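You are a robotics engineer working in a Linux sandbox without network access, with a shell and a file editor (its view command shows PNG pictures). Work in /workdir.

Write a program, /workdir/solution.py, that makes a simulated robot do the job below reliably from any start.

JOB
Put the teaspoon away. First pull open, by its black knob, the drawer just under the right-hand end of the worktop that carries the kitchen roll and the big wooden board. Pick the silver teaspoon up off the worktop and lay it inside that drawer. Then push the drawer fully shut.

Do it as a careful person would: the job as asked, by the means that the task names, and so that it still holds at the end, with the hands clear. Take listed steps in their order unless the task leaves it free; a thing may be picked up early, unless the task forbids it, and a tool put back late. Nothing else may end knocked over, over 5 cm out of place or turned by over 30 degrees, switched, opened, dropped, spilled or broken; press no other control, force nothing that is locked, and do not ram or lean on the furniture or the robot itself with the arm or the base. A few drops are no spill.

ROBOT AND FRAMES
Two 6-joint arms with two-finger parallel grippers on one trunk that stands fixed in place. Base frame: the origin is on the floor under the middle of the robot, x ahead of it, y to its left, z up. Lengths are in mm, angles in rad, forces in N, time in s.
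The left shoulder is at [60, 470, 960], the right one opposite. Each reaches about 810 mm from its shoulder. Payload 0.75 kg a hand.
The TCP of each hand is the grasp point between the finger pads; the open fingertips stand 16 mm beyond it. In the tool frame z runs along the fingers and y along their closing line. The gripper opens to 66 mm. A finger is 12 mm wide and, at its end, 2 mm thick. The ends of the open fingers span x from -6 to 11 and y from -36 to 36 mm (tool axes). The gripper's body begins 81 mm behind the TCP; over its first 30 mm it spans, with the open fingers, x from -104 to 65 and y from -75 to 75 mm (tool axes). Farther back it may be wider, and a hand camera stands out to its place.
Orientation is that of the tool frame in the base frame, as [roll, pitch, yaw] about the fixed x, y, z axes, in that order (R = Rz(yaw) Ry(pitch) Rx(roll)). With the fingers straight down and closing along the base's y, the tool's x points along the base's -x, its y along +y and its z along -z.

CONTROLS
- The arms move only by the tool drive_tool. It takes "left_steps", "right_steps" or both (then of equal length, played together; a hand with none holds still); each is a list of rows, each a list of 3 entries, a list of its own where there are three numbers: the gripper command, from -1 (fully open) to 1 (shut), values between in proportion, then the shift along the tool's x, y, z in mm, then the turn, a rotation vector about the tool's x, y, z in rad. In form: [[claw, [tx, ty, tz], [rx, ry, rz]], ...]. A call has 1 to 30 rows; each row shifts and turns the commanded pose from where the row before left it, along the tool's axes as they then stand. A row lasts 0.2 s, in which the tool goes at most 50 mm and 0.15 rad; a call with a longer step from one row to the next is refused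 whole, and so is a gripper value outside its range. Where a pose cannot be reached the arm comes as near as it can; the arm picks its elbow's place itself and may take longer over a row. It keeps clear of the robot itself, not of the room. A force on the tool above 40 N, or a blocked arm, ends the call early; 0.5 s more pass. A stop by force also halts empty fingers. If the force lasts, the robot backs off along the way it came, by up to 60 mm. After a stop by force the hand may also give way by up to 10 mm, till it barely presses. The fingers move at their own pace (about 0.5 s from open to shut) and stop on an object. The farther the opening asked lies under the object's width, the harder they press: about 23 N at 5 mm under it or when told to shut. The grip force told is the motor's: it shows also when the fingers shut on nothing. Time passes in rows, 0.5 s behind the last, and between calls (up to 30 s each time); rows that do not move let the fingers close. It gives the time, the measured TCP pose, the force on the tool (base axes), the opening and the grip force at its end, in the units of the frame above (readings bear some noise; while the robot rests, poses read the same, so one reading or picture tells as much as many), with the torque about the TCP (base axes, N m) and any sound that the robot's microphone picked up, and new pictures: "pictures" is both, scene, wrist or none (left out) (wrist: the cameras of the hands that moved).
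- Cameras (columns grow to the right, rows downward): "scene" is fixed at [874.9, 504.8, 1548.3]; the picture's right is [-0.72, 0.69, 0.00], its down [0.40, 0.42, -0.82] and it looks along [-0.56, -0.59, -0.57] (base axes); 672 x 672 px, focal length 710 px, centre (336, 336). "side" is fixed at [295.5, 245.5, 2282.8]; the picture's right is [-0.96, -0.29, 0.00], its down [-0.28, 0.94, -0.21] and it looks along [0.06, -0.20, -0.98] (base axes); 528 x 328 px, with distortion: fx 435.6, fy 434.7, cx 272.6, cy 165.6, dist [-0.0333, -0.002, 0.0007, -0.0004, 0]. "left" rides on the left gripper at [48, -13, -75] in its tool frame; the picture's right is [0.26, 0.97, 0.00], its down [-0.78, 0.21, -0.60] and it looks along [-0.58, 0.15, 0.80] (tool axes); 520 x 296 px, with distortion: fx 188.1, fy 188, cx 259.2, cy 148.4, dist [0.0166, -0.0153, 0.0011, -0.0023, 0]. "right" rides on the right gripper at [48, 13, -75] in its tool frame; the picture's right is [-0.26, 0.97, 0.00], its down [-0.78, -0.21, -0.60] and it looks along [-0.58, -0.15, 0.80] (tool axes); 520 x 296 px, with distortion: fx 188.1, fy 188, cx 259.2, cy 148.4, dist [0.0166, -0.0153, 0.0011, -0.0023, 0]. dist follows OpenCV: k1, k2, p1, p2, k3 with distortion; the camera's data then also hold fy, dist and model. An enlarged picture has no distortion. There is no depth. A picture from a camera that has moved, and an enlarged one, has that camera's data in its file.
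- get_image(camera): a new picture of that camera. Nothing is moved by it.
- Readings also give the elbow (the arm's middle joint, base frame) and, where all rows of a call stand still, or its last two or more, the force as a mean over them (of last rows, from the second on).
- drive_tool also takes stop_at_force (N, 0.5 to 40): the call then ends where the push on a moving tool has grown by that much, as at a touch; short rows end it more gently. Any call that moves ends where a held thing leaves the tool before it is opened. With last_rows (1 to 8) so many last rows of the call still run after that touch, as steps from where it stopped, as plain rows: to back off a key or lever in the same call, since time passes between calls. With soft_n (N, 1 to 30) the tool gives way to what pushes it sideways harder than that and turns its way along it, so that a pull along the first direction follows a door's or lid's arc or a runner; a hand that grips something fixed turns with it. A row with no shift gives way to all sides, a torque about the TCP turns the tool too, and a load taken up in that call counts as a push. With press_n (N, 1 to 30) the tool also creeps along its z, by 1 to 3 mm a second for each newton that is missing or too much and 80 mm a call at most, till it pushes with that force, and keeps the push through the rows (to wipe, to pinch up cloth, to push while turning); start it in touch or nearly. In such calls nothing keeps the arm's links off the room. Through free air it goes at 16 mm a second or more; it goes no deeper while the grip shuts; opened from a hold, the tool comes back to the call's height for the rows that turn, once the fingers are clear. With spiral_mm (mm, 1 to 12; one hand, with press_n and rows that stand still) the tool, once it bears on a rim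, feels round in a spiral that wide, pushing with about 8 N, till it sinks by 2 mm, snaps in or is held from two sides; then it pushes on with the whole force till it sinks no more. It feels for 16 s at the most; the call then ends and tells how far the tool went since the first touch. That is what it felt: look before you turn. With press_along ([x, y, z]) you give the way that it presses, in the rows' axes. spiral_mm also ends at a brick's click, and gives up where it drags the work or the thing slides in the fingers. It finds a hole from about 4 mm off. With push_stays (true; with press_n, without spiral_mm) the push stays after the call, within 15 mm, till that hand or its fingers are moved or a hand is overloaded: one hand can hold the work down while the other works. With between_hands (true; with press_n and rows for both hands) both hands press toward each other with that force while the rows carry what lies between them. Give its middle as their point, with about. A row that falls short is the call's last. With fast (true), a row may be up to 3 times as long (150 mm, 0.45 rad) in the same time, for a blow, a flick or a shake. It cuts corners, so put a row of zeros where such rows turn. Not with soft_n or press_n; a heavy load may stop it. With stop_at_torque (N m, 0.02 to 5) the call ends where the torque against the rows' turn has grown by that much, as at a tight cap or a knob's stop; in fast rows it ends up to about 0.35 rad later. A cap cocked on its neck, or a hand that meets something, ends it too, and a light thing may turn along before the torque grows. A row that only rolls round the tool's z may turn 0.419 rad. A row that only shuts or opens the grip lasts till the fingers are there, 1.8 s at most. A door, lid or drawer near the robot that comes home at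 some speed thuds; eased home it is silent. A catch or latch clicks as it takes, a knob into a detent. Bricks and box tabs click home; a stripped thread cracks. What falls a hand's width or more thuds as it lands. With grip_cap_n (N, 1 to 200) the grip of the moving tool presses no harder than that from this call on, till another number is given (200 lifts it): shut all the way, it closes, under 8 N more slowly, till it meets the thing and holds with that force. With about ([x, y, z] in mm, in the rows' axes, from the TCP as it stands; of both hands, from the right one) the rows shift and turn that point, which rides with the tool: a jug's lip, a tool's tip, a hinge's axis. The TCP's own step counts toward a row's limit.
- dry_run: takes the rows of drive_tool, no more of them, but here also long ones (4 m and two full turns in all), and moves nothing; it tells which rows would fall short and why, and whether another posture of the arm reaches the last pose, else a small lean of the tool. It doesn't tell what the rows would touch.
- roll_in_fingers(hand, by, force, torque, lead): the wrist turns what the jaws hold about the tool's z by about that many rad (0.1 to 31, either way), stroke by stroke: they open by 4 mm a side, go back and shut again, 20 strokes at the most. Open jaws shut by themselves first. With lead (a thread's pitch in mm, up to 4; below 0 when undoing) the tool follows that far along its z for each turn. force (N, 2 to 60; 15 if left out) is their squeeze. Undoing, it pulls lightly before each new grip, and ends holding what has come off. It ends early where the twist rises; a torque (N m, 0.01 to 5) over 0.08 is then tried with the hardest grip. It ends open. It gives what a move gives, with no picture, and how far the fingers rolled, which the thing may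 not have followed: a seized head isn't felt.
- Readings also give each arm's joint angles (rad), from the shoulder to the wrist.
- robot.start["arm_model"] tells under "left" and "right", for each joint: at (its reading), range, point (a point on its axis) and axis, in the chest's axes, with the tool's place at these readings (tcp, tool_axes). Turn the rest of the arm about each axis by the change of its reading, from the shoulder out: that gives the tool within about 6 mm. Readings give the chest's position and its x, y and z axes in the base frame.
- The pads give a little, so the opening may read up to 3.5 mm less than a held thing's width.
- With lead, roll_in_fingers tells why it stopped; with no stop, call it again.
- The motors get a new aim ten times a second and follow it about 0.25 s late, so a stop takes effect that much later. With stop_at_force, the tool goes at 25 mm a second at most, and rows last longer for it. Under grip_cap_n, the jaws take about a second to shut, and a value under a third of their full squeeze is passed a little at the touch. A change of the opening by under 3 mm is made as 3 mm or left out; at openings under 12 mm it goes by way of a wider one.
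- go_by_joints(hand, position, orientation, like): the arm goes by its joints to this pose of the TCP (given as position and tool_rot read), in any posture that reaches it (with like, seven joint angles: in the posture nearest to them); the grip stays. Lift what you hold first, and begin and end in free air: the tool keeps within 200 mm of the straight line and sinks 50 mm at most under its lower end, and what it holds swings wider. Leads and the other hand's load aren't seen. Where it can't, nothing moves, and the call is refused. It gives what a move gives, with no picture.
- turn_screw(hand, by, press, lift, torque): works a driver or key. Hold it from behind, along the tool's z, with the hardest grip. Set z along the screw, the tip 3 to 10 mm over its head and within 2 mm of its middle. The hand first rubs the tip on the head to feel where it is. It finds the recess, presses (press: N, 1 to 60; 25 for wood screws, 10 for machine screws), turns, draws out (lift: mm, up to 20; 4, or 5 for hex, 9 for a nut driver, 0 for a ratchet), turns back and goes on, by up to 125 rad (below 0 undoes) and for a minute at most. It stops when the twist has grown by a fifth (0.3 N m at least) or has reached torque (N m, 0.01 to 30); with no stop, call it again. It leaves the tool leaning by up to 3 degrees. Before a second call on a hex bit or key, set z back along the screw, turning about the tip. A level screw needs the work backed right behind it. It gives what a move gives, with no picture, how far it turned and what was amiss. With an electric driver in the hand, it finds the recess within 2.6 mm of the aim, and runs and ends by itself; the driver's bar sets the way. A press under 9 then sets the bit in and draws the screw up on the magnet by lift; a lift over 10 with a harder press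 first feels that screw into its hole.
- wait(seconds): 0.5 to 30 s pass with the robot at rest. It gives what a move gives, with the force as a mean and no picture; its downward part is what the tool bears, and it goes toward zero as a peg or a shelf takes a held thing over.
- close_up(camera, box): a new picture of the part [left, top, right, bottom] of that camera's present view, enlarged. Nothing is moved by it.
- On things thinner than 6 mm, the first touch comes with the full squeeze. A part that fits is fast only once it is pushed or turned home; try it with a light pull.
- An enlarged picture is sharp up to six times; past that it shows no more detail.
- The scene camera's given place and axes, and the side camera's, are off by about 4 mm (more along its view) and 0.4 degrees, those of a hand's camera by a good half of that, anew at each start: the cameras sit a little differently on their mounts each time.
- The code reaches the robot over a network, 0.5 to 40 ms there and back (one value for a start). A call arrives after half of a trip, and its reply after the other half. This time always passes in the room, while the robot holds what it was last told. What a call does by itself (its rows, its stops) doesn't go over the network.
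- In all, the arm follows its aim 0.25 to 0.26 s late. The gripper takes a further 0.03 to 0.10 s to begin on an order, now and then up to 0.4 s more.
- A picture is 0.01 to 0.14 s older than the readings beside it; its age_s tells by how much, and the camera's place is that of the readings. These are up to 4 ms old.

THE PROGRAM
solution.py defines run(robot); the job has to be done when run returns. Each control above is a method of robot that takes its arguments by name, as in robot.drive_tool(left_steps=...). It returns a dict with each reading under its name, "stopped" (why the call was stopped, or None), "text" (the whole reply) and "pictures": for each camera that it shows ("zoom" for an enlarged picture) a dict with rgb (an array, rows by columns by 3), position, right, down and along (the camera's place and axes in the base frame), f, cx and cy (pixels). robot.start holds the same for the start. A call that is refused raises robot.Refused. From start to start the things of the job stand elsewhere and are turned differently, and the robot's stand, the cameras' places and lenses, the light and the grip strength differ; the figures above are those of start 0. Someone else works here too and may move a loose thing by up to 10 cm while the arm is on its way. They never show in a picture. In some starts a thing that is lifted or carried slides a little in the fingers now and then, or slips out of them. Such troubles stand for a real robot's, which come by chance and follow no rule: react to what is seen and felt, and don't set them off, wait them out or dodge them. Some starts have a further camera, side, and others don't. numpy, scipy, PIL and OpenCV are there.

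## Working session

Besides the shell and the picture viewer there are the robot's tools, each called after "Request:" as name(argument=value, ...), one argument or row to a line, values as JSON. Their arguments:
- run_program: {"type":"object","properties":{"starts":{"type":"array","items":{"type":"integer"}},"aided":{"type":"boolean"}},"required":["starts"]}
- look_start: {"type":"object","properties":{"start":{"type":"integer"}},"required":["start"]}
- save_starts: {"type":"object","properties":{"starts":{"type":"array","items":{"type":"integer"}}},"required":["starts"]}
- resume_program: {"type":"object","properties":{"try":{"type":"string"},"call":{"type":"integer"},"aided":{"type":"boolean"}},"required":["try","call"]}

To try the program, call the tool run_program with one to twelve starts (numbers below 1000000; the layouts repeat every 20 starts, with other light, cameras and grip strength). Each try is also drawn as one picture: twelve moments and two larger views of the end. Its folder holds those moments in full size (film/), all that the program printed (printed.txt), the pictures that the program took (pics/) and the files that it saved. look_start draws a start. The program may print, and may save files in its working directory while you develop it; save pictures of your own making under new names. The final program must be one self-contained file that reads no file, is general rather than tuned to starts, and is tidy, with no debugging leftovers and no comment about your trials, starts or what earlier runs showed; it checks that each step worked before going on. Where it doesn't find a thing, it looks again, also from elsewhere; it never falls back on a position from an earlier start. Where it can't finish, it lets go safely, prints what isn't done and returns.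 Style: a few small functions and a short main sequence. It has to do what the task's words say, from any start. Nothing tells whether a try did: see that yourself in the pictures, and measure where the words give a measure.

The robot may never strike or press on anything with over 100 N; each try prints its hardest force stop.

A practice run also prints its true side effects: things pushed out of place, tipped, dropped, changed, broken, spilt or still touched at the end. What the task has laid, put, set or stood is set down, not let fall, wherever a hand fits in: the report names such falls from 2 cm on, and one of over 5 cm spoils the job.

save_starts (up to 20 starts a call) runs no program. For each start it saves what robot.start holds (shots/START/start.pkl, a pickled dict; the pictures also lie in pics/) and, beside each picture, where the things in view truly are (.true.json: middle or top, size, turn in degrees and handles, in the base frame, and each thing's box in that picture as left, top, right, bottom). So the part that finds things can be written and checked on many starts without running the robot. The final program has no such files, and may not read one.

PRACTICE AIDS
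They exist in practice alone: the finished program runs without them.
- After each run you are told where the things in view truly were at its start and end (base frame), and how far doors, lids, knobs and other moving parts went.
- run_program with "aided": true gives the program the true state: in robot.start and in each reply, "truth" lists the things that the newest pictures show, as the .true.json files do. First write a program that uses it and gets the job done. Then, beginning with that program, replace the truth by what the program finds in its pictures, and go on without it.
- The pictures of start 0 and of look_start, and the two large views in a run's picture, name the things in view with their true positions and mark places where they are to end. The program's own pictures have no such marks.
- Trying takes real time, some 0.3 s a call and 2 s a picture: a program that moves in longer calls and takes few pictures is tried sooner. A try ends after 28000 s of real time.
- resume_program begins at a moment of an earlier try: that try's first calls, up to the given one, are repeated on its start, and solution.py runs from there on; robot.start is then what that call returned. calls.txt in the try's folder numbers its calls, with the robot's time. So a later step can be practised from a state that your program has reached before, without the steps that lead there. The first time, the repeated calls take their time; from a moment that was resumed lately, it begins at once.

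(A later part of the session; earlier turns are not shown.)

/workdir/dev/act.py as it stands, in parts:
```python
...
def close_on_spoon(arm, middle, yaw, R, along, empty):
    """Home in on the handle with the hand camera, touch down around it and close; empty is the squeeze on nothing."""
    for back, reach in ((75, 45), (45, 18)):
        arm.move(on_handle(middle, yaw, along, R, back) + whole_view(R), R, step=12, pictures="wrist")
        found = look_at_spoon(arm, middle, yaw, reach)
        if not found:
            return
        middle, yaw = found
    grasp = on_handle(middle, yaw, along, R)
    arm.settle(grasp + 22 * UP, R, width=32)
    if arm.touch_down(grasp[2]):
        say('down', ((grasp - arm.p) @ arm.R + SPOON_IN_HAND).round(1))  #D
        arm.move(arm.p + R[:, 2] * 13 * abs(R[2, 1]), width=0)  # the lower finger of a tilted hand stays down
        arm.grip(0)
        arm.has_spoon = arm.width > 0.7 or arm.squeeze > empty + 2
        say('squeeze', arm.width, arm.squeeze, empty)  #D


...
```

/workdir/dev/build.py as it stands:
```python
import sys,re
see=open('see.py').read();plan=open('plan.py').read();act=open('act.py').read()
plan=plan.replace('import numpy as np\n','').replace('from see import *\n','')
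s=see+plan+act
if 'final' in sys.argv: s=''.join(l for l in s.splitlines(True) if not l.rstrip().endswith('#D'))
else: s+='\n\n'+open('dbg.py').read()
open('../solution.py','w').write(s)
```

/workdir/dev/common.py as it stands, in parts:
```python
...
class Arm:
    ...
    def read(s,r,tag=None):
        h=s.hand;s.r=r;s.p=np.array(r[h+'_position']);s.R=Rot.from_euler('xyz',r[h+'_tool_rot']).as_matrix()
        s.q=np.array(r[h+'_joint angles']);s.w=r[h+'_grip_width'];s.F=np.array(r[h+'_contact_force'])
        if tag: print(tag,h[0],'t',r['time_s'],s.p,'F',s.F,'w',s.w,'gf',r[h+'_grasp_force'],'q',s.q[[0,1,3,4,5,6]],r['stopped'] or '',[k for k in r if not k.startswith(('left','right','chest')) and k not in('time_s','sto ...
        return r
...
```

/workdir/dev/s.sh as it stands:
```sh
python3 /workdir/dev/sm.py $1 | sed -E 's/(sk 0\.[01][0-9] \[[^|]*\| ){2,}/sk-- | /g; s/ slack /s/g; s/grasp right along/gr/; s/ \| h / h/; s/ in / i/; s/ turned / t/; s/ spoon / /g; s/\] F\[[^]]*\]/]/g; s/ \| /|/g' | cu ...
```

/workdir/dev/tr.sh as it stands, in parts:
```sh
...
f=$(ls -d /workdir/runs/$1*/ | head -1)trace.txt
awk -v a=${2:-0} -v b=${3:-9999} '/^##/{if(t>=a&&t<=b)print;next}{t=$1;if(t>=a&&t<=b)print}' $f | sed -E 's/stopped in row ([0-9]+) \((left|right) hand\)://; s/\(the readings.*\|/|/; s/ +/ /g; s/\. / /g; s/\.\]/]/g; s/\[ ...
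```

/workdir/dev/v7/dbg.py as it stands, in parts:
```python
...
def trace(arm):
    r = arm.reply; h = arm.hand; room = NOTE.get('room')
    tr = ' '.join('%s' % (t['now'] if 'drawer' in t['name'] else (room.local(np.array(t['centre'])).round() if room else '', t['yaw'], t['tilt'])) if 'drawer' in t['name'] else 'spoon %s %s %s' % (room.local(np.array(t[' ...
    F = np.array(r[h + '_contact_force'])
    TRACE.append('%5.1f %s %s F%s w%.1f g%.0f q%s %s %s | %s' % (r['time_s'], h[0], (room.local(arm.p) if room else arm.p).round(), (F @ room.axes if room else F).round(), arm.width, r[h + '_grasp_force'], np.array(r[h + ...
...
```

```bash
cd /workdir/dev && ./s.sh 092 2200
```

```text
092_start312 camera scene [110 -0.8 110 -0.8]|sk 0.34 [-1.2 2.3/0.0|right 0 0->137s19 [-24 21]|hk 47 39 43 44 45|w27.9 [5.3 -1.6 10.3]|lean -0.20 2.3/1.9|!F 40 N|tug 0 56.9/56.6|follow 94.9/95.0|pull 135.2/135.0|sk 0.37 [-0.9 135.6/135.1|left 0 136->247s26 [33 12]|hk 49 39 44 46 47|w26.5 [-4 5.1 8.4]|pull 240.6/236.2|sk 0.43 [-0.5 237.4/236.7|scene 0.60 [-7 -136] 320.0|gr 0s28,24 [21 -30 0 12 17] view -0.67|hs 0.70 [-5.5 2 0 ] -2.0 |hs 0.66 [-2.5 0.5 0 ] 0.0 |down [1.4 -4 8 ] w32.2 [ -8 -138 917.] -39.0 0|squeeze 5.5 21.8 17.0|lay u 80 turn 180s24 h0+12 i0 t2s31 rot 1.5|touch [-0.5 0.2 1.2] w2.0 [ 68 108 746.] 39.0 88|drawer 0.70 [67 105] 36.0|drawer 0.66 [70 99] 36.0|left -130 237->43s23 [24 12]|sk 0.35 [-0.1 51/50.2|right 130 51->-12s17 [-3 18]|home 15 True/0.1|home pressed/-0.0|sk 0.34 [0 0/0.0 
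092_start317 camera scene [110 -0.8 110 -0.8]|sk 0.52 [-2.5 -2.3/0.0|right 0 0->158s20 [-39 18]|hk 56 37 47 49 49|w26.3 [-0 -2.1 8 ]|lean -0.17 2.1/1.7|!F 48 N|tug 0 21.3/20.8|follow 49.6/49.2|pull 156.8/157.2|sk 0.65 [-0.6 158.1/157.3|left 0 158->285s33 [33 12]|hk 51 44 49|w26.1 [-1.3 -0.1 6.7]|pull 279.0/274.3|sk 0.53 [-1.5 274.7/274.3|scene 0.62 [23 -185] 328.0|gr -25s15,20 [42 -45 0 -7 42] view -0.98|hs 0.86 [-7 12.5 0 ] 2.0 |hs 0.88 [0.5 -1 0 ] 0.0 |down [-4.7 5.5 8.8] w32.0 [ 21 -174 917.] -31.0 0|squeeze 5.9 32.7 24.6|lay u 20 turn 195s20 h0+12 i0 t2s36 rot 1.1|touch [-1.4 -1.7 0.3] w5.9 [ -3 97 743.] 27.0 12|drawer 0.75 [-1 89] 28.0|drawer 0.58 [8 94] 28.0|left -130 275->52s23 [18 15]|sk 0.59 [0.2 46.1/45.9|right 130 46->-12s22 [-15 18]|home 15 True/-0.0|home pressed/-0.0|sk 0.51 [0 0/0.0 
092_start322 camera scene [110 -0.8 110 -0.8]|sk 0.42 [4.8 1.6/0.0|right 0 0->285s21 [-24 21]|hk 46 43 46 45 46|w27.2 [3.5 0.9 8 ]|lean -0.20 2.2/1.4|tug 0 35.2/33.1|pull 292.0/289.7|sk 0.47 [1.1 287.7/289.8|scene 0.75 [49 -107] 120.0|gr 0s34,36 [18 -30 0 9 -15] view -0.70|hs 0.72 [17 -19 0] -2.0 |hs 0.09 [-2.5 14 0 ] -10.0 |drawer 0.00 0 0|drawer 0.00 0 0|scene 0.71 [3 -186] 116.0|grasp right along 0s28,30 [36 -15 0 -28 -23] view -0.88|hs 0.73 [11 -22 0] 0.0 |hs 0.70 [-2.5 3.5 0 ] 0.0 |down [-3.8 2.1 9 ] w31.7 [ 4 -204 917.] 114.0 13|squeeze 1.9 32.9 24.2|lay u 80 turn 180s49 h0+12 i80 t2s20 rot 1.3|touch [0.7 -0.8 6.9] w1.9 [ 77 133 746.] 54.0 90|drawer 0.75 [74 161] 60.0|drawer 0.64 [84 144] 64.0|right -130 288->-12s22 [-33 15]|home 15 False/31.3|home 15 True/0.0|home pressed/-0.0|sk 0.42 [0 0/0.0 
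092_start337 camera scene [110 -0.8 110 -0.8]|sk 0.49 [-0.8 -2.3/0.0|right 0 0->127s20 [-39 18]|hk 53 38 45|w25.4 [4.5 0.3 7.6]|lean -0.15 1.9/1.5|!F 47 N|tug 0 31.7/26.7|follow 49.6/45.0|pull 128.8/125.6|sk 0.69 [-0.5 125.8/125.8|left 0 126->285s25 [33 12]|hk 44 40 47|w26.9 [-2.1 -1.2 7.2]|pull 277.5/275.4|sk 0.53 [-0.7 276.3/275.6|scene 0.62 [20 -184] 328.0|gr -25s26,24 [33 -45 -20 17 29] view -0.50|hs 0.68 [6.5 -1 0 ] 2.0 |hs 0.62 [-2.5 2 0 ] 0.0 |down [4.4 -7 15.5] w31.6 [ 19 -185 917.] -31.0 0|squeeze 0.0 18.1 16.0|lay u 80 turn 180s43 h0+12 i80 t2s19 rot 1.7|touch [-1.6 -1.8 3.3] w0.0 [ 10 -186 917.] -37.0 18|drawer 0.00 0 0|drawer 0.00 0 0|scene 0.64 [13 -182] 324.0|grasp right along -25s17,30 [39 -45 0 -10 38] view -0.98|hs 0.74 [3.5 0.5 0 ] -2.0 |hs 0.81 [0.5 0.5 0 ] 0.0 |down [-5.4 4.3 10 ] w32.8 [ 10 -186 917.] -37.0 18|squeeze 5.9 22.6 18.5|lay u 0 turn 190s30|h 0+12 in 40 turned 2s22 rot 1.2|touch [-0.7 0.4 1.4] w5.9 [-23 109 743.] 33.0 8|drawer 0.84 [-28 109] 32.0|drawer 0.70 [-26 109] 32.0|left -130 276->52s29 [21 15]|sk 0.60 [-0.3 56.5/56.4|right 130 57->-12s22 [-15 18]|home 15 True/0.0|home pressed/-0.0|sk 0.48 [0 0/0.0 
092_start377 camera scene [110 -0.8 110 -0.8]|sk 0.45 [4.2 0.2/0.0|right 0 0->127s20 [-39 18]|hk 38 26 34 36 38 37|w25.5 [4 -1.1 9.6]|lean -0.17 2.1/1.6|!F 43 N|tug 0 31.5/27.2|follow 48.6/45.0|pull 131.1/129.0|sk 0.43 [-0.6 128.9/129.3|left 0 129->285s27 [33 12]|hk 44 37 42|w26.1 [-1.9 3.1 7.7]|pull 277.1/275.0|sk 0.44 [-0.8 274.6/275.3|scene 0.77 [22 -180] 328.0|gr -25s15,21 [42 -45 0 -8 41] view -0.97|hs 0.75 [6.5 -2.5 0 ] 2.0 |hs 0.79 [0.5 -1 0 ] 0.0 |down [-5.6 4.5 8.8] w32.2 [ 23 -186 917.] -31.0 0|squeeze 5.5 32.9 24.3|lay u 20 turn 190s21 h25+12 i0 t2s21 rot 1.2|touch [-0.8 -2 6 ] w1.6 [ 0 102 746.] 25.0 87|drawer 0.78 [2 95] 16.0|drawer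 0.61 [2 97] 16.0|left -130 275->52s31 [21 15]|sk 0.46 [-0.3 57.8/57.8|right 130 58->-12s22 [-15 18]|home 15 True/0.0|home pressed/-0.0|sk 0.46 [0 0/0.0 
092_start382 camera scene [110 -0.8 110 -0.8]|sk 0.28 [-1.2 -2.2/0.0|right 0 0->285s21 [-24 21]|hk 51 44 47 47 49|w27.5 [0.4 -0.8 5.8]|lean -0.20 1.2/0.7|tug 0 35.7/34.7|pull 290.7/288.9|sk 0.40 [0.7 290.8/289.0|scene 0.70 [52 -114] 116.0|gr 0s32,35 [24 -45 0 8 -23] view -0.60|hs 0.73 [6.5 -2.5 0 ] 2.0 |hs 0.69 [0.5 -1 0 ] 2.0 |down [1.4 -3.8 7.3] w32.3 [ 50 -121 917.] 118.0 0|squeeze 4.8 30.9 23.8|lay u 80 turn 175s35 h0+12 i0 t2s26 rot 1.2|touch [2.4 -0.5 5.2] w1.7 [ 81 132 746.] 58.0 91|drawer 0.88 [84 150] 68.0|drawer 0.68 [86 138] 68.0|right -130 291->-12s22 [-33 15]|home 15 False/22.9|home 15 True/-0.0|home pressed/-0.0|sk 0.28 [0 0/0.0 
```

```bash
cd /workdir/dev && sed -i 's/arm.squeeze > empty + 2$/arm.squeeze > empty + 2.5/' act.py && grep -n "> empty" act.py && python3 build.py && echo built
```

```text
389:        arm.has_spoon = arm.width > 0.7 or arm.squeeze > empty + 2.5
built
```

Request:
run_program(
  starts=[388,389,390,391,392,393,394,395,396,397,398,399],
)

```text
start 388: the program ran to its end; ended at 194 s after 112 calls; force stops 1, the hardest at 40 N; side effects: none; picture: runs/093_start388/film.png
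truly, at the start (base frame, mm): cutlery drawer middle [710.0, -236.0, 763.0], slid to 0.0 (shut 0.0, open 410.0); teaspoon middle [528.0, -227.0, 917.0], turned 114.0 degrees; magnetic planner middle [-76.0, -952.0, 1070.0], turned 135.0 degrees
truly, at the end (base frame, mm): cutlery drawer middle [710.0, -236.0, 763.0], slid to -0.0 (shut 0.0, open 410.0); teaspoon middle [604.0, -281.0, 743.0], turned 46.0 degrees; magnetic planner middle [-76.0, -952.0, 1070.0], turned 135.0 degrees
truly, parts that move: cutlery drawer slides from 0 (shut) to 410 (open) mm: 0 at the start, 0 to 276.1 on the way, -0 at the end; cereal cupboard door turns from 0 (shut) to 100 (open) degrees: 0 at the start, 0 to 0 on the way, 0 at the end; utensil drawer slides from 0 (shut) to 410 (open) mm: 0 at the start, 0 to 0 on the way, 0 at the end

start 389: the program ran to its end; ended at 191 s after 99 calls; force stops 2, the hardest at 66 N; side effects: none; picture: runs/093_start389/film.png
truly, at the start (base frame, mm): cutlery drawer middle [781.0, -236.0, 763.0], slid to 0.0 (shut 0.0, open 410.0); teaspoon middle [647.0, -107.0, 917.0], turned -140.0 degrees; magnetic planner middle [-5.0, -952.0, 1070.0], turned 135.0 degrees; toddler beaker middle [595.0, -395.0, 953.0], turned -135.0 degrees
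truly, at the end (base frame, mm): cutlery drawer middle [781.0, -236.0, 763.0], slid to 0.0 (shut 0.0, open 410.0); teaspoon middle [678.0, -213.0, 743.0], turned -123.0 degrees; magnetic planner middle [-5.0, -952.0, 1070.0], turned 135.0 degrees
truly, parts that move: cutlery drawer slides from 0 (shut) to 410 (open) mm: 0 at the start, 0 to 278.4 on the way, 0 at the end; cereal cupboard door turns from 0 (shut) to 100 (open) degrees: 0 at the start, 0 to 0 on the way, 0 at the end

start 390: the program ran to its end; ended at 191 s after 97 calls; force stops 0; side effects: none; picture: runs/093_start390/film.png
truly, at the start (base frame, mm): cutlery drawer middle [710.0, -236.0, 763.0], slid to 0.0 (shut 0.0, open 410.0); teaspoon middle [553.0, -175.0, 917.0], turned -75.0 degrees; magnetic planner middle [-76.0, -952.0, 1070.0], turned 135.0 degrees
truly, at the end (base frame, mm): cutlery drawer middle [710.0, -236.0, 763.0], slid to 0.0 (shut 0.0, open 410.0); teaspoon middle [595.0, -247.0, 743.0], turned -153.0 degrees; magnetic planner middle [-76.0, -952.0, 1070.0], turned 135.0 degrees
truly, parts that move: cutlery drawer slides from 0 (shut) to 410 (open) mm: 0 at the start, 0 to 272.8 on the way, 0 at the end; cereal cupboard door turns from 0 (shut) to 100 (open) degrees: 0 at the start, 0 to 0 on the way, 0 at the end; utensil drawer slides from 0 (shut) to 410 (open) mm: 0 at the start, 0 to 0 on the way, 0 at the end

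start 391: the program ran to its end; ended at 190 s after 99 calls; force stops 0; side effects: none; picture: runs/093_start391/film.png
truly, at the start (base frame, mm): cutlery drawer middle [745.0, -272.0, 763.0], slid to 0.0 (shut 0.0, open 410.0); teaspoon middle [576.0, -240.0, 917.0], turned -165.0 degrees; magnetic planner middle [-40.0, -988.0, 1070.0], turned 135.0 degrees
truly, at the end (base frame, mm): cutlery drawer middle [745.0, -272.0, 763.0], slid to 0.0 (shut 0.0, open 410.0); teaspoon middle [648.0, -290.0, 743.0], turned -122.0 degrees; magnetic planner middle [-40.0, -988.0, 1070.0], turned 135.0 degrees
truly, parts that move: cutlery drawer slides from 0 (shut) to 410 (open) mm: 0 at the start, 0 to 276.6 on the way, 0 at the end; cereal cupboard door turns from 0 (shut) to 100 (open) degrees: 0 at the start, 0 to 0 on the way, 0 at the end

start 392: the program ran to its end; ended at 292 s after 172 calls; force stops 8, the hardest at 62 N; side effects: none; picture: runs/093_start392/film.png
truly, at the start (base frame, mm): cutlery drawer middle [675.0, -272.0, 763.0], slid to 0.0 (shut 0.0, open 410.0); teaspoon middle [622.0, -209.0, 917.0], turned -39.0 degrees; toddler beaker middle [467.0, -368.0, 953.0], turned -135.0 degrees
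truly, at the end (base frame, mm): cutlery drawer middle [675.0, -272.0, 763.0], slid to 0.0 (shut 0.0, open 410.0); teaspoon middle [585.0, -286.0, 743.0], turned 37.0 degrees; toddler beaker middle [467.0, -368.0, 953.0], turned -135.0 degrees
truly, parts that move: cutlery drawer slides from 0 (shut) to 410 (open) mm: 0 at the start, 0 to 257.1 on the way, 0 at the end; cereal cupboard door turns from 0 (shut) to 100 (open) degrees: 0 at the start, 0 to 0 on the way, 0 at the end; utensil drawer slides from 0 (shut) to 410 (open) mm: 0 at the start, 0 to 0 on the way, 0 at the end

start 393: the program ran to its end; ended at 301 s after 175 calls; force stops 6, the hardest at 56 N; side effects: none; picture: runs/093_start393/film.png
truly, at the start (base frame, mm): cutlery drawer middle [710.0, -236.0, 763.0], slid to 0.0 (shut 0.0, open 410.0); teaspoon middle [679.0, -269.0, 917.0], turned -90.0 degrees; toddler beaker middle [639.0, -469.0, 953.0], turned -135.0 degrees
truly, at the end (base frame, mm): cutlery drawer middle [710.0, -236.0, 763.0], slid to 0.0 (shut 0.0, open 410.0); teaspoon middle [560.0, -293.0, 743.0], turned 1.0 degrees; magnetic planner middle [-76.0, -952.0, 1070.0], turned 135.0 degrees
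truly, parts that move: cutlery drawer slides from 0 (shut) to 410 (open) mm: 0 at the start, 0 to 272.9 on the way, 0 at the end; cereal cupboard door turns from 0 (shut) to 100 (open) degrees: 0 at the start, 0 to 0 on the way, 0 at the end; utensil drawer slides from 0 (shut) to 410 (open) mm: 0 at the start, 0 to 0 on the way, 0 at the end

start 394: the program ran to its end; ended at 188 s after 98 calls; force stops 0; side effects: none; picture: runs/093_start394/film.png
truly, at the start (base frame, mm): cutlery drawer middle [710.0, -307.0, 763.0], slid to 0.0 (shut 0.0, open 410.0); teaspoon middle [659.0, -270.0, 917.0], turned -102.0 degrees; toddler beaker middle [517.0, -418.0, 953.0], turned -135.0 degrees
truly, at the end (base frame, mm): cutlery drawer middle [710.0, -307.0, 763.0], slid to 0.0 (shut 0.0, open 410.0); teaspoon middle [645.0, -259.0, 743.0], turned -143.0 degrees; toddler beaker middle [517.0, -418.0, 953.0], turned -135.0 degrees
truly, parts that move: cutlery drawer slides from 0 (shut) to 410 (open) mm: 0 at the start, 0 to 274.2 on the way, 0 at the end; cereal cupboard door turns from 0 (shut) to 100 (open) degrees: 0 at the start, 0 to 0 on the way, 0 at the end

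start 395: the program ran to its end; ended at 299 s after 161 calls; force stops 0; side effects: none; picture: runs/093_start395/film.png
truly, at the start (base frame, mm): cutlery drawer middle [710.0, -307.0, 763.0], slid to 0.0 (shut 0.0, open 410.0); teaspoon middle [617.0, -185.0, 917.0], turned 139.0 degrees; toddler beaker middle [570.0, -420.0, 953.0], turned -135.0 degrees
truly, at the end (base frame, mm): cutlery drawer middle [710.0, -307.0, 763.0], slid to -0.0 (shut 0.0, open 410.0); teaspoon middle [618.0, -323.0, 743.0], turned -118.0 degrees; toddler beaker middle [570.0, -420.0, 953.0], turned -135.0 degrees
truly, parts that move: cutlery drawer slides from 0 (shut) to 410 (open) mm: 0 at the start, 0 to 274.4 on the way, -0 at the end; cereal cupboard door turns from 0 (shut) to 100 (open) degrees: 0 at the start, 0 to 0 on the way, 0 at the end

start 396: the program ran to its end; ended at 193 s after 102 calls; force stops 1, the hardest at 40 N; side effects: none; picture: runs/093_start396/film.png
truly, at the start (base frame, mm): cutlery drawer middle [675.0, -272.0, 763.0], slid to 0.0 (shut 0.0, open 410.0); teaspoon middle [540.0, -194.0, 917.0], turned -80.0 degrees; toddler beaker middle [579.0, -480.0, 953.0], turned -135.0 degrees
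truly, at the end (base frame, mm): cutlery drawer middle [675.0, -272.0, 763.0], slid to -0.0 (shut 0.0, open 410.0); teaspoon middle [557.0, -263.0, 743.0], turned -138.0 degrees; toddler beaker middle [579.0, -480.0, 953.0], turned -135.0 degrees
truly, parts that move: cutlery drawer slides from 0 (shut) to 410 (open) mm: 0 at the start, 0 to 245.4 on the way, -0 at the end; cereal cupboard door turns from 0 (shut) to 100 (open) degrees: 0 at the start, 0 to 0 on the way, 0 at the end; utensil drawer slides from 0 (shut) to 410 (open) mm: 0 at the start, 0 to 0 on the way, 0 at the end

start 397: the program ran to its end; ended at 380 s after 205 calls; force stops 5, the hardest at 41 N; side effects: none; picture: runs/093_start397/film.png
truly, at the start (base frame, mm): cutlery drawer middle [710.0, -236.0, 763.0], slid to 0.0 (shut 0.0, open 410.0); teaspoon middle [672.0, -230.0, 917.0], turned -31.0 degrees; magnetic planner middle [-76.0, -952.0, 1070.0], turned 135.0 degrees
truly, at the end (base frame, mm): cutlery drawer middle [710.0, -236.0, 763.0], slid to 0.0 (shut 0.0, open 410.0); teaspoon middle [640.0, -196.0, 917.0], turned -32.0 degrees; magnetic planner middle [-76.0, -952.0, 1070.0], turned 135.0 degrees
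truly, parts that move: cutlery drawer slides from 0 (shut) to 410 (open) mm: 0 at the start, 0 to 270.9 on the way, 0 at the end; cereal cupboard door turns from 0 (shut) to 100 (open) degrees: 0 at the start, 0 to 0 on the way, 0 at the end

start 398: the program ran to its end; ended at 195 s after 102 calls; force stops 0; side effects: none; picture: runs/093_start398/film.png
truly, at the start (base frame, mm): cutlery drawer middle [710.0, -378.0, 763.0], slid to 0.0 (shut 0.0, open 410.0); teaspoon middle [598.0, -494.0, 917.0], turned 37.0 degrees
truly, at the end (base frame, mm): cutlery drawer middle [710.0, -378.0, 763.0], slid to -0.0 (shut 0.0, open 410.0); teaspoon middle [603.0, -397.0, 743.0], turned 76.0 degrees
truly, parts that move: cutlery drawer slides from 0 (shut) to 410 (open) mm: 0 at the start, 0 to 275.1 on the way, -0 at the end; cereal cupboard door turns from 0 (shut) to 100 (open) degrees: 0 at the start, 0 to 0 on the way, 0 at the end; utensil drawer slides from 0 (shut) to 410 (open) mm: 0 at the start, 0 to 0 on the way, 0 at the end

start 399: the program ran to its end; ended at 191 s after 99 calls; force stops 1, the hardest at 40 N; side effects: none; picture: runs/093_start399/film.png
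truly, at the start (base frame, mm): cutlery drawer middle [710.0, -236.0, 763.0], slid to 0.0 (shut 0.0, open 410.0); teaspoon middle [598.0, -81.0, 917.0], turned 28.0 degrees
truly, at the end (base frame, mm): cutlery drawer middle [710.0, -236.0, 763.0], slid to 0.0 (shut 0.0, open 410.0); teaspoon middle [616.0, -258.0, 743.0], turned 42.0 degrees
truly, parts that move: cutlery drawer slides from 0 (shut) to 410 (open) mm: 0 at the start, 0 to 275.7 on the way, 0 at the end; cereal cupboard door turns from 0 (shut) to 100 (open) degrees: 0 at the start, 0 to 0 on the way, 0 at the end
```

```bash
cd /workdir/dev && cat ../runs/093_start397/printed.txt; for s in 397 392 393 395 389; do ./s.sh 093_start$s 4200; echo; done
```

```text
093_start397 camera scene [110 -0.8 110 -0.8]|sk 0.48 [-2.6 -1.1/|right 0 0->158s20 [-39 18]|hk 54 39 45 45 44|w26.2 [0.2 -1.1 8.1]|lean -0.18 2.9/|!F 41 N|tug 0 60.0/|follow 98.5/|pull 156.5/|!F 40 N|!F 40 N|!F 40 N|sk--|sk 0.48 [-0.3 42.3/|left 0 42->231s25 [21 12]|hk 45 43 48|w26.9 [1.2 1.8 11.3]|pull 225.9/|sk 0.62 [-0.8 225.5/|left 0 226->285s31 [33 15]|hk 50 42 47 47 46|w25.8 [-0.2 0.1 7.5]|pull 277.2/|sk 0.46 [-0.6 273.1/|scene 0.74 [23 -186] 328.0|gr -25s14,20 [42 -45 0 -7 42] view -0.98|!F 40 N|hs 0.85 [-8.5 12.5 0 ] 2.0 |hs 0.87 [0.5 0.5 0 ] 0.0 |down [-5.1 3.5 9.2] w32.0 |squeeze 5.8 31.8 22.2|lay u 20 turn 195s20 h0+12 i0 t2s37 rot 1.1|!the held thing left the tool; the commanded pose is now the|drawer 0.38 [-18 19] 80.0|drawer 0.31 [202 73] 140.0|grasp right along 10s12,22 [45 -45 10 -45 -4] view -0.64|hs 0.30 [-5.5 35 0 ] -4.0 |hs 0.25 [-2.5 -11.5 0 ] 2.0 |drawer 0.38 [-46 43] 256.0|drawer 0.31 [202 73] 140.0|grasp right along 10s13,21 [42 -45 0 -42 -7] view -0.60|hs 0.44 [2 44 0] -12.0 |hs 0.45 [0.5 3.5 0 ] 4.0 |down [-14.6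 -3.9 23.6] w31.3 |squeeze 0.0 23.6 24.8|drawer 0.57 [-79 65] 252.0|drawer 0.33 [-29 32] 80.0|grasp right along 10s13,19 [42 -30 10 -40 -14] view -0.55|hs 0.48 [-8.5 3.5 0 ] -4.0 |hs 0.42 [-1 -1 0] 0.0 |drawer 0.60 [-92 73] 252.0|drawer 0.40 [-63 53] 76.0|grasp right along 0s11,15 [48 -15 -20 -24 -43] view -0.27|hs 0.50 [-13 -10 0] -12.0 |hs 0.50 [3.5 0.5 0 ] -2.0 |down [9.2 3.5 8.7] w31.6 |squeeze 5.4 32.0 24.8|lay u 60 turn 15s19|h 0+12 in 0 turned 2s15 rot 0.6|touch [-4.2 -0.8 13.8] w1.7 |drawer 0.64 [55 93] 204.0|drawer 0.56 [19 89] 32.0|left -130 273->51s24 [18 15]|sk 0.50 [-0.2 45.2/|right 130 45->-12s22 [-15 18]|home 15 True/|home pressed/|sk 0.48 [0 0/ 

093_start392 camera scene [110 -0.8 110 -0.8]|sk 0.51 [3.4 -0.7/|right 0 0->146s19 [-24 21]|hk 47 43 45|w27.6 [5.5 0.8 6.7]|lean -0.20 1.6/|!F 44 N|tug 0 4.8/|hk 35 37 44 46 47|w28.5 [-1.5 1.3 8.5]|lean -0.20 2.9/|!F 46 N|tug 1 1.4/|hk 35 35 45 47 47|w27.9 [0.6 1.3 6.8]|lean -0.20 2.0/|!F 47 N|tug 1 1.2/|hk 36 37 43 47|w28.5 [-0.1 0.4 8.5]|lean -0.20 2.2/|!F 48 N|tug 1 -0.1/|sk 0.51 [-0 0/|right 0 0->146s19 [-24 21]|hk 47 41 44 44 47|w28.2 [2.2 0.8 7.6]|lean -0.20 2.6/|!F 62 N|tug 0 0.0/|hk 38 37 46 46 48|w28.2 [1.4 0.4 7.2]|lean -0.20 2.5/|!F 48 N|tug 1 19.8/|follow 2.2/|hk 34 42 45|w28.2 [-0.1 0.2 9.9]|lean -0.20 2.6/|!F 55 N|tug 1 52.6/|!F 40 N|follow 33.5/|pull 117.5/|sk 0.48 [-0.5 118.4/|left 0 118->263s25 [33 9]|hk 50 40 43 42 45|w26.7 [-2.5 1.8 7.4]|pull 256.4/|sk 0.56 [0.1 253.9/|scene 0.66 [-8 -128] 324.0|gr 0s38,32 [24 -30 0 13 20] view -0.63|hs 0.76 [-10 -5.5 0 ] -6.0 |hs 0.75 [0.5 -1 0 ] 2.0 |down [2.5 -3.3 8 ] w32.2 |squeeze 1.9 33.5 26.0|lay u 80 turn 180s32 h0+12 i0 t2s45 rot 1.4|touch [0 0.5 1.1] w1.9 |drawer 0.80 [68 100] 36.0|drawer 0.30 [87 65] 324.0|left -130 254->47s25 [21 15]|sk 0.51 [0.4 46.2/|right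 130 46->-12s20 [-12 21]|home 15 True/|home pressed/|sk 0.51 [-0 0/ 

093_start393 camera scene [110 -0.8 110 -0.8]|sk 0.50 [-6.4 2.2/|right 0 0->158s18 [-39 18]|hk 46 32 40 41|w27.6 [-0 -0.7 5.6]|lean -0.20 2.0/|!F 41 N|tug 0 1.3/|hk 30 31 43 44 40|w27.8 [-0.6 -1.6 8.2]|lean -0.19 2.0/|!F 40 N|tug 1 27.8/|hk 34 33 40 41|w27.8 [-2.8 -1.8 9.5]|lean -0.20 2.3/|!F 40 N|tug 1 49.2/|!F 40 N|hk 32 32 40 44 44|w27.4 [-0.1 -2.3 6.2]|lean -0.19 1.9/|!F 56 N|tug 1 35.1/|!F 40 N|follow 0.7/|sk 0.49 [0.3 0.5/|left 0 0->222s4 [-3 18]|hk 46 53 53|w29.8 [3.8 -0.1 9.7]|lean -0.20 -0.4/|tug 0 28.4/|pull 221.5/|sk 0.52 [-0.2 223.5/|left 0 224->285s31 [33 15]|hk 46 37 44|w26.4 [-1.2 0.3 6 ]|pull 278.1/|sk 0.51 [-0.9 275.3/|scene 0.58 [49 -218] 272.0|gr 0s31,25 [24 0 0 -23 -6] view -0.75|hs 0.64 [-7 0.5 0 ] 2.0 |hs 0.60 [0.5 5 0 ] 2.0 |down [1.2 3.6 7.1] w32.2 |squeeze 4.3 31.7 24.4|!the held thing left the tool; the commanded pose is now the|drawer 0.00 0 0|drawer 0.00 0 0|scene 0.56 [48 -213] 268.0|grasp right along 0s28,22 [27 30 0 18 -20] view -0.94|hs 0.76 [-2.5 5 0 ] 6.0 |hs 0.79 [0.5 0.5 0 ] -2.0 |down [-0.9 -1.8 2.5] w32.4 |squeeze 1.9 32.3 24.7|lay u 140 turn 195s26 h0+12 i40 t2s24 rot 2.1|touch [-0.1 0.9 2.2] w1.9 |drawer 0.48 [147 131] 0.0|drawer 0.64 [139 134] 0.0|left -130 275->52s24 [21 15]|sk 0.50 [-0.2 53.3/|right 130 53->-12s22 [-15 18]|home 15 True/|home pressed/|sk 0.49 [0 0/ 

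093_start395 camera scene [110 -0.8 110 -0.8]|sk 0.52 [4.3 0.2/|right 0 0->190s20 [-24 21]|hk 55 42 45 47 47|w26.2 [6.8 -0.5 10.2]|lean -0.20 24.3/|pull 190.0/|sk 0.53 [0.4 186/|left 0 186->285s24 [33 12]|hk 48 40 44|w25.1 [2.4 4.1 7.2]|pull 278.0/|sk 0.59 [0.8 274.1/|scene 0.64 [-21 -60] 140.0|gr 0s40,38 [21 -15 0 17 -13] view -0.71|hs 0.71 [5 -4 0] 0.0 |hs 0.72 [5 -1 0] 0.0 |down [3.3 -2.7 9.8] w31.9 |squeeze 1.5 33.2 23.7|lay u 80 turn 0s42 h0+12 i40 t2s24 rot 1.5|drawer 0.00 0 0|drawer 0.05 [-31 -58] 240.0|scene 0.60 [-51 -122] 152.0|grasp right along 10s29,25 [30 -15 0 19 -24] view -0.56|hs 0.70 [-1 0.5 0 ] -2.0 |hs 0.65 [5 -2.5 0 ] 0.0 |down [3.4 -4 8.5] w31.9 |squeeze 1.8 33.3 22.2|lay u 80 turn 0s41|h 0+12 in 80 turned 2s23 rot 1.3|touch [0 -0.8 5.2] w1.8 |drawer 0.88 [77 119] 240.0|drawer 0.84 [65 122] 240.0|left -130 274->83s24 [18 15]|sk 0.54 [-0.2 84.8/|right 130 85->-12s20 [-12 21]|home 15 True/|home pressed/|sk 0.51 [-0 0/ 

093_start389 camera scene [110 -0.8 110 -0.8]|sk 0.36 [7.3 1/|right 0 0->158s5 [-48 21]|hk 35 36|w26.0 [2.9 0 6.1]|lean -0.12 3.5/|!F 66 N|tug 0 50.8/|!F 46 N|follow 78.1/|pull 128.1/|sk 0.40 [0.3 115.2/|left 0 115->285s22 [30 9]|hk 40 29 34 35 37|w26.4 [-3.4 0.2 14 ]|pull 278.3/|sk 0.44 [0.8 273.2/|scene 0.75 [-0 -26] 220.0|gr 10s32,31 [36 0 0 -5 -36] view -0.41|hs 0.55 [-5.5 -28 0 ] 0.0 |hs 0.43 [3.5 0.5 0 ] -2.0 |down [1.3 1.5 4 ] w31.8 |squeeze 4.2 33.3 24.4|lay u 80 turn -10s31 h0+12 i0 t2s53 rot 0.3|touch [-2.4 -1.1 2.7] w4.2 |drawer 0.81 [57 150] 236.0|drawer 0.71 [60 138] 240.0|left -130 273->83s23 [15 21]|sk 0.40 [0.1 95.3/|right 130 95->-12s21 [-18 15]|home 15 False/|home 15 True/|home pressed/|sk 0.36 [0 0/ 
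```

View /workdir/runs/093_start397/film.png

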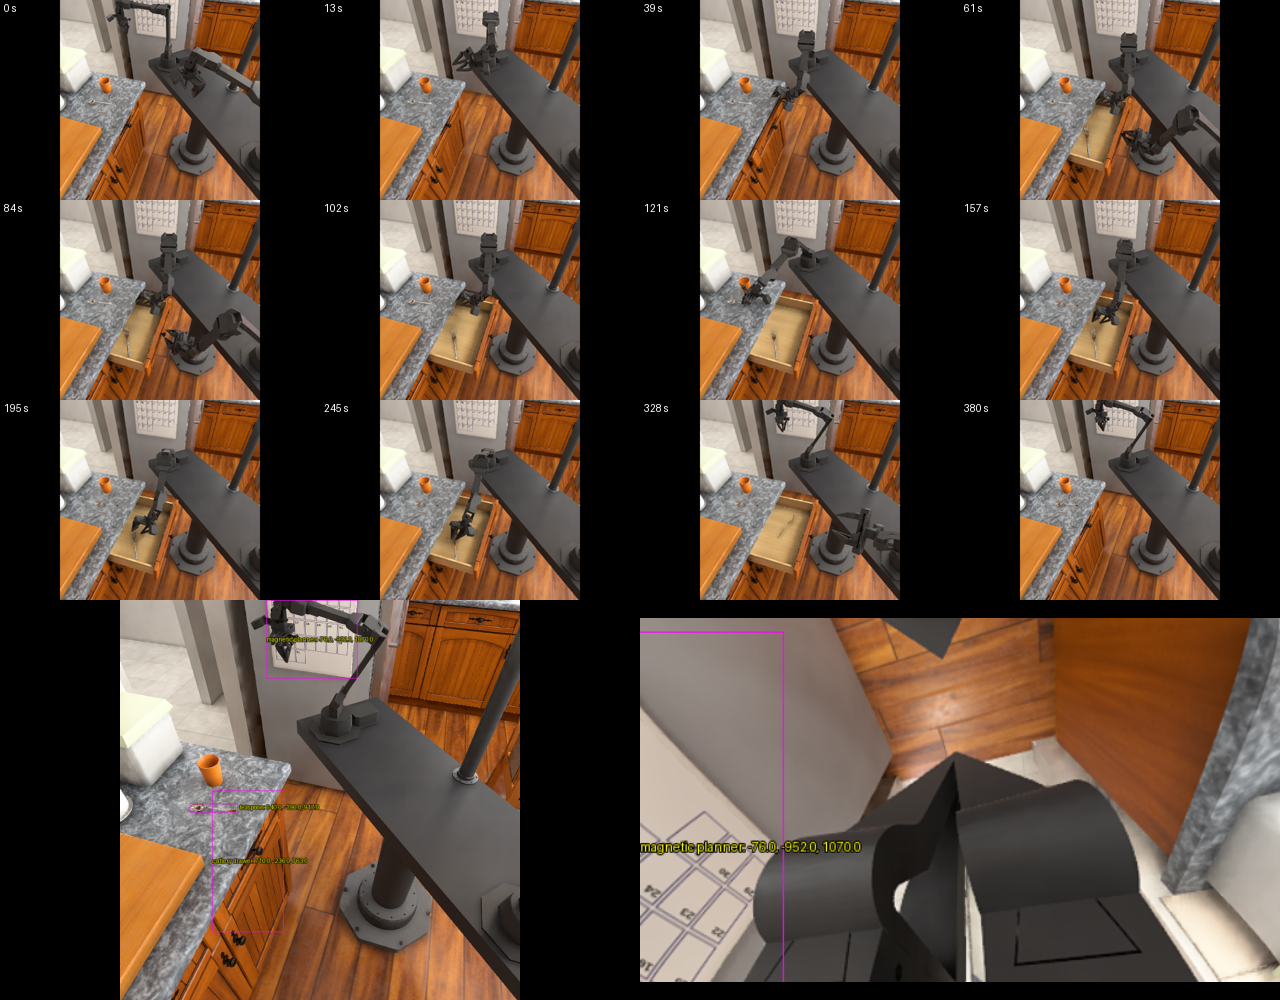

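```bash
cd /workdir/dev && cut -c1-260 ../runs/093_start397/trace.txt | sed -E 's/STOP stopped in row/STOP row/; s/\(right hand\): the force on the tool passed its limit at//; s/\(the readings.*//' | awk '/## pull 156/{p=1} p&&n<12{print;n++} /## grasp right along -25/{q=1} q&&m<30{print;m++}'; ls ../runs/093_start397/pics | tr '\n' ' '
```

```text
## pull 156.5
 33.4 r [ -4. 187. 788.] F[17. -9.  5.] w54.4 g0 q[ 1.23  1.23  0.89 -1.43  1.2   0.11]   | 
 35.2 r [ 49. 218. 801.] F[-34.  10. -17.] w54.4 g0 q[ 1.33  1.11  1.1  -1.39  1.31  0.21]   | 
 36.0 r [ 51. 218. 807.] F[ 19. -12.   8.] w54.4 g0 q[ 1.34  1.09  1.12 -1.39  1.31  0.2 ]  STOP row 2  40 N 
 37.3 r [ 76. 139. 853.] F[ 7.  2. -4.] w54.4 g0 q[ 1.21  0.9   1.23 -1.16  1.36  0.17]  STOP stopped  40 N 
 38.7 r [119.  20. 912.] F[ 8. -3.  4.] w54.7 g0 q[ 0.96  0.67  1.33 -0.94  1.42  0.16]  STOP stopped  40 N 
## scene knob 0.02 [-18.  189.4 785. ]
## scene knob 0.02 [-17.5 190.7 785. ]
## scene knob 0.04 [-17.7 105.1 785. ]
## scene knob 0.03 [-13.8 200.4 785. ]
## scene knob 0.11 [ 10.6  62.7 785. ]
## scene knob 0.01 [ 12.3 217.4 785. ]
## grasp right along -25 slack 14,20 lean,aside,skew,tilt,pitch [ 42. -45.   0.  -7.  42.] view -0.98
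108.3 r [ 68.   6. 949.] F[-9.  1.  3.] w54.4 g0 q[ 0.87  0.66  1.12 -0.76  1.31 -1.05]  STOP stopped  40 N 
109.5 r [ 69.  11. 948.] F[-4. -0.  4.] w0.0 g22 q[ 0.88  0.66  1.12 -0.76  1.32 -1.03]   | 
111.0 r [ 61. -75. 991.] F[ 2.  1. -9.] w66.0 g0 q[ 0.71  0.64  1.   -0.69  1.27 -1.71]   | 
112.8 r [  44. -135. 1002.] F[27.  6. -5.] w66.0 g0 q[ 0.6   0.7   0.88 -0.66  1.19 -1.79]   | 
## hand spoon 0.85 [-8.5 12.5  0. ] 2.0 tool [-32.5  -2.   96.7]
114.5 r [  34. -140.  956.] F[19.  5. -0.] w66.0 g0 q[ 0.59  0.78  0.88 -0.68  1.14 -1.76]   | 
## hand spoon 0.87 [0.5 0.5 0. ] 0.0 tool [-5.3 -2.  57.5]
115.4 r [  27. -144.  943.] F[30.  7. -3.] w32.0 g0 q[ 0.59  0.83  0.83 -0.68  1.14 -1.77]   | 
117.9 r [  24. -145.  928.] F[-11.   0.  12.] w32.3 g2 q[ 0.59  0.84  0.86 -0.7   1.09 -1.73]   | 
119.7 r [  24. -144.  928.] F[-2.  1.  7.] w32.0 g2 q[ 0.59  0.84  0.86 -0.7   1.09 -1.73]   | 
## down [-5.1  3.5  9.2]
120.9 r [  24. -145.  926.] F[19.  4.  3.] w5.8 g32 q[ 0.59  0.85  0.86 -0.7   1.09 -1.73]   | 
121.7 r [  24. -145.  926.] F[19.  5.  3.] w5.8 g32 q[ 0.59  0.85  0.86 -0.7   1.09 -1.73]   | 
## squeeze 5.8 31.8 22.2
122.8 r [  30. -140.  937.] F[20.  3. -6.] w5.8 g33 q[ 0.6   0.85  0.81 -0.67  1.18 -1.78]   | 
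124.0 r [  26. -137.  945.] F[10.  1. -8.] w5.8 g32 q[ 0.6   0.85  0.79 -0.67  1.19 -1.79]   | 
## lay u 20 turn 195 slack 20 | h 0+12 in 0 turned 2 slack 37 rot 1.1
125.4 r [  26. -130.  953.] F[-28.  -5.  -0.] w5.8 g32 q[ 0.61  0.83  0.79 -0.67  1.2  -1.78]   | 
127.3 r [ 27. -64. 956.] F[18.  2. -4.] w0.0 g24 q[ 0.7   0.65  1.12 -0.68  0.98 -1.86]  STOP row 5 (right hand): the held thing left the tool; the commanded pose is now the measured one | 
129.1 r [ 27. -65. 956.] F[-10.  -1.   3.] w29.9 g0 q[ 0.7   0.65  1.12 -0.68  0.98 -1.86]   | 
130.5 r [ 26. -65. 980.] F[ 7.  1. -9.] w29.9 g0 q[ 0.7   0.65  1.03 -0.64  1.06 -1.94]   | 
132.4 r [  51.  -62. 1125.] F[-2. -1. -6.] w29.9 g0 q[ 0.7   0.41  1.03 -0.64  1.07 -1.94]   | 
134.6 r [ 486.  -60. 1107.] F[-9. -7.  7.] w29.9 g0 q[-0.04 -0.49  1.88 -0.    1.76 -0.  ]   | 
136.2 r [ 627. -109. 1107.] F[-1. -9.  6.] w29.9 g0 q[-0.8  -0.5   1.89  0.    1.77 -0.01]   | 
## drawer spoon 0.38 [-18.  19.] 80.0
## drawer spoon 0.31 [202.  73.] 140.0
## grasp right along 10 slack 12,22 lean,aside,skew,tilt,pitch [ 45. -45.  10. -45.  -4.] view -0.64
147.3 r [ 452.  -16. 1106.] F[-5. -5.  3.] w29.9 g0 q[ 0.23 -0.49  1.89  0.    1.77 -0.  ]   | 
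149.2 r [ 137.  182. 1115.] F[16. -8. -7.] w29.9 g0 q[ 1.25  0.16  1.42 -0.82  1.22  0.  ]   | 
000_left.json 000_left.png 000_right.json 000_right.png 000_scene.json 000_scene.png 000_side.json 000_side.png 007_scene.json 007_scene.png 008_zoom.json 008_zoom.png 013_right.json 013_right.png 014_right.json 014_right.png 016_right.json 016_right.png 017_right.json 017_right.png 018_right.json 018_right.png 033_zoom.json 033_zoom.png 034_zoom.json 034_zoom.png 035_zoom.json 035_zoom.png 036_zoom.json 036_zoom.png 037_zoom.json 037_zoom.png 038_zoom.json 038_zoom.png 039_zoom.json 039_zoom.png 044_left.json 044_left.png 045_left.json 045_left.png 047_left.json 047_left.png 058_zoom.json 058_zoom.png 062_left.json 062_left.png 063_left.json 063_left.png 065_left.json 065_left.png 066_left.json 066_left.png 067_left.json 067_left.png 078_zoom.json 078_zoom.png 079_zoom.json 079_zoom.png 080_zoom.json 080_zoom.png 081_scene.json 081_scene.png 082_zoom.json 082_zoom.png 087_right.json 087_right.png 088_zoom.json 088_zoom.png 089_right.json 089_right.png 091_zoom.json 091_zoom.png 109_zoom.json 109_zoom.png 110_zoom.json 110_zoom.png 116_right.json 116_right.png 118_zoom.json 118_zoom.png 119_right.json 119_right.png 120_zoom.json 120_zoom.png 129_zoom.json 129_zoom.png 130_zoom.json 130_zoom.png 136_right.json 136_right.png 137_zoom.json 137_zoom.png 138_right.json 138_right.png 140_zoom.json 140_zoom.png 157_zoom.json 157_zoom.png 158_zoom.json 158_zoom.png 164_right.json 164_right.png 165_zoom.json 165_zoom.png 166_right.json 166_right.png 167_zoom.json 167_zoom.png 178_zoom.json 178_zoom.png 179_zoom.json 179_zoom.png 185_right.json 185_right.png 186_zoom.json 186_zoom.png 187_right.json 187_right.png 188_zoom.json 188_zoom.png 213_zoom.json 213_zoom.png 214_zoom.json 214_zoom.png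 218_left.json 218_left.png 225_zoom.json 225_zoom.png 229_right.json 229_right.png 239_zoom.json 239_zoom.png 
```

```bash
cd /workdir/dev && python3 - <<'E'
import glob,re,collections
cnt=collections.Counter();ex=collections.defaultdict(list);n=0
for f in sorted(glob.glob('/workdir/runs/0[6-9]*/trace.txt')):
    L=open(f).read().splitlines()
    if not any('## camera' in l for l in L): continue
    n+=1;last=''
    for i,l in enumerate(L):
        if l.startswith('##'): last=' '.join(l.split()[1:3]) if l.split()[1] in('hand','scene','drawer') else l.split()[1]; k=0; continue
        k=k+1 if last else 0
        if 'STOP' in l and 'limit' in l:
            nxt=next((m.split()[1] for m in L[i+1:] if m.startswith('##')),'')
            cnt[(last,nxt)]+=1; ex[(last,nxt)].append(f.split('/')[-2].replace('_start','/')+':%d'%k)
print(n)
for k,v in cnt.most_common(): print(k,v,' '.join(ex[k][:14]) if k[0] not in('lean',) else '')
E
for r in 092_start317 093_start393 093_start388; do grep -A7 -m1 "## pull" ../runs/$r/trace.txt | cut -c1-110; done; grep -B14 -A2 -m1 "## pull" ../runs/093_start397/trace.txt | cut -c1-130
```

```text
109
('lean', 'tug') 85 
('tug', 'follow') 11 068/201:1 068/201:1 069/201:1 073/40:1 075/214:1 075/214:1 084/360:1 084/361:1 093/389:1 093/392:1 093/393:1
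('held', 'tug') 9 066/40:1 067/53:1 067/53:1 067/53:1 068/201:1 068/201:1 068/201:1 068/201:1 069/201:1
('pull', 'scene') 8 081/307:2 082/336:2 082/337:1 084/356:2 085/356:2 093/397:3 093/397:4 093/397:5
('stroke', 'home') 6 068/203:6 075/223:7 083/343:6 084/356:7 084/363:6 085/363:6
('home', 'home') 4 083/343:1 084/356:1 084/363:1 085/363:1
('lean', 'pull') 3 
('tug', 'hand') 2 083/350:1 093/393:1
('lay', 'touch') 1 067/46:14
('held', 'lean') 1 068/200:1
('follow', 'hand') 1 068/201:1
('lay', 'drawer') 1 073/53:34
('down', 'lay') 1 084/359:4
('hand knob', 'hand') 1 084/361:1
('follow', 'pull') 1 086/333:1
('grasp', 'hand') 1 093/397:1
## pull 156.8
 37.0 r [ -3. 188. 787.] F[ 18. -10.   6.] w54.4 g0 q[ 1.23  1.23  0.89 -1.43  1.19  0.1 ]   | 157.3 spoon [  
 38.7 r [ 50. 219. 800.] F[-34.  10. -16.] w54.4 g0 q[ 1.33  1.11  1.11 -1.4   1.3   0.2 ]   | 157.3 spoon [  
 42.4 r [ 105.  253. 1175.] F[ 2. -4. -9.] w54.4 g0 q[ 1.45  0.51  0.92 -1.26  1.54 -0.54]   | 157.3 spoon [  
 44.6 r [ 442.   -2. 1107.] F[-11.  -4.   8.] w54.4 g0 q[ 0.33 -0.49  1.88 -0.    1.76 -0.  ]   | 157.3 spoon 
 46.5 r [ 627. -112. 1107.] F[  0. -10.   9.] w54.4 g0 q[-0.8  -0.5   1.89  0.    1.77 -0.  ]   | 157.3 spoon 
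## scene knob 0.65 [ -0.6 158.1 785. ]
## stroke left 0 158->285 slack 33 [33. 12.]
## pull 221.5
107.9 l [ -3. 232. 785.] F[-1. -2. -2.] w53.5 g0 q[ 0.94  0.76  2.11 -2.9   0.99 -0.24]   | 
109.6 l [  2. 313. 813.] F[ -0.  -7. -13.] w53.5 g0 q[ 1.    0.58  2.43 -2.85  1.1  -0.21]   | 
113.2 l [  -2.  358. 1181.] F[-1. -4. -8.] w53.5 g0 q[ 1.04 -0.51  2.11 -0.84  0.41 -2.43]   | 
115.7 l [-166.  590. 1105.] F[ 3.  2. -8.] w53.5 g0 q[ 0.13 -0.5   1.9  -0.01  1.76 -0.01]   | 
117.4 l [-242.  750. 1106.] F[ 6. -0. -8.] w53.5 g0 q[-0.8  -0.51  1.89  0.    1.77 -0.  ]   | 
## scene knob 0.52 [ -0.2 223.5 785. ]
## stroke left 0 224->285 slack 31 [33. 15.]
## pull 126.7
 34.4 r [  7. 147. 786.] F[ 2. -0.  1.] w54.0 g0 q[ 1.16  1.18  1.   -1.48  1.15  0.17]   | 
 36.2 r [ 65. 213. 802.] F[-19.  10. -12.] w54.0 g0 q[ 1.32  1.05  1.23 -1.45  1.25  0.28]   | 
 39.9 r [ 107.  196. 1173.] F[-1. -2. -8.] w54.0 g0 q[ 1.33  0.43  1.05 -1.25  1.47 -0.51]   | 
 42.0 r [ 457.   -5. 1107.] F[-10.  -4.   7.] w54.0 g0 q[ 0.27 -0.49  1.88 -0.01  1.77 -0.  ]   | 
 44.0 r [ 637. -106. 1107.] F[-1. -9.  6.] w54.0 g0 q[-0.79 -0.49  1.88 -0.    1.77 -0.  ]   | 
## scene knob 0.56 [ -0.1 126.1 785. ]
## stroke left 0 126->285 slack 32 [30. 12.]
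 22.4 r [ -4.  32. 783.] F[ 7. -1.  1.] w54.1 g0 q[ 0.96  1.09  1.22 -1.66  0.98  0.3 ]   | 
## hand knob 0.45 [-11.   12.6 784.5] tool [ 9.3 -4.5 17.6]
 23.4 r [ -5.  33. 784.] F[-7.  0. -3.] w54.1 g0 q[ 0.96  1.09  1.22 -1.67  0.99  0.31]   | 
## hand knob 0.44 [-12.9  11.7 784.5] tool [ 9.  -4.3 20.7]
 26.0 r [ -5.  17. 781.] F[-14.   7.  -9.] w54.1 g0 q[ 0.93  1.09  1.24 -1.71  0.96  0.34]   | 
 27.0 r [ -7.  18. 786.] F[-18.   4.  -2.] w26.2 g32 q[ 0.93  1.08  1.24 -1.72  0.96  0.35]   | 
## held 26.2 tool [ 0.2 -1.1  8.1]
 28.5 r [ -7.  21. 787.] F[ 12. -25.   1.] w26.2 g32 q[ 0.96  1.18  1.04 -1.59  1.13  0.21]   | 
## lean -0.18 2.9
 29.8 r [ -5.  78. 786.] F[ 7. -0.  2.] w26.5 g32 q[ 0.98  0.98  1.43 -1.93  0.8   0.54]  STOP stopped in row 2 (right hand): the 
## tug 0 60.0
 30.9 r [ -5. 116. 787.] F[  2. -10.  -0.] w26.2 g32 q[ 1.04  0.98  1.42 -1.92  0.81  0.54]   | 
## follow 98.5
 32.5 r [ -6. 174. 787.] F[ 25. -17.   7.] w26.5 g33 q[ 1.21  1.23  0.89 -1.44  1.2   0.11]   | 
## pull 156.5
 33.4 r [ -4. 187. 788.] F[17. -9.  5.] w54.4 g0 q[ 1.23  1.23  0.89 -1.43  1.2   0.11]   | 
 35.2 r [ 49. 218. 801.] F[-34.  10. -17.] w54.4 g0 q[ 1.33  1.11  1.1  -1.39  1.31  0.21]   | 
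```

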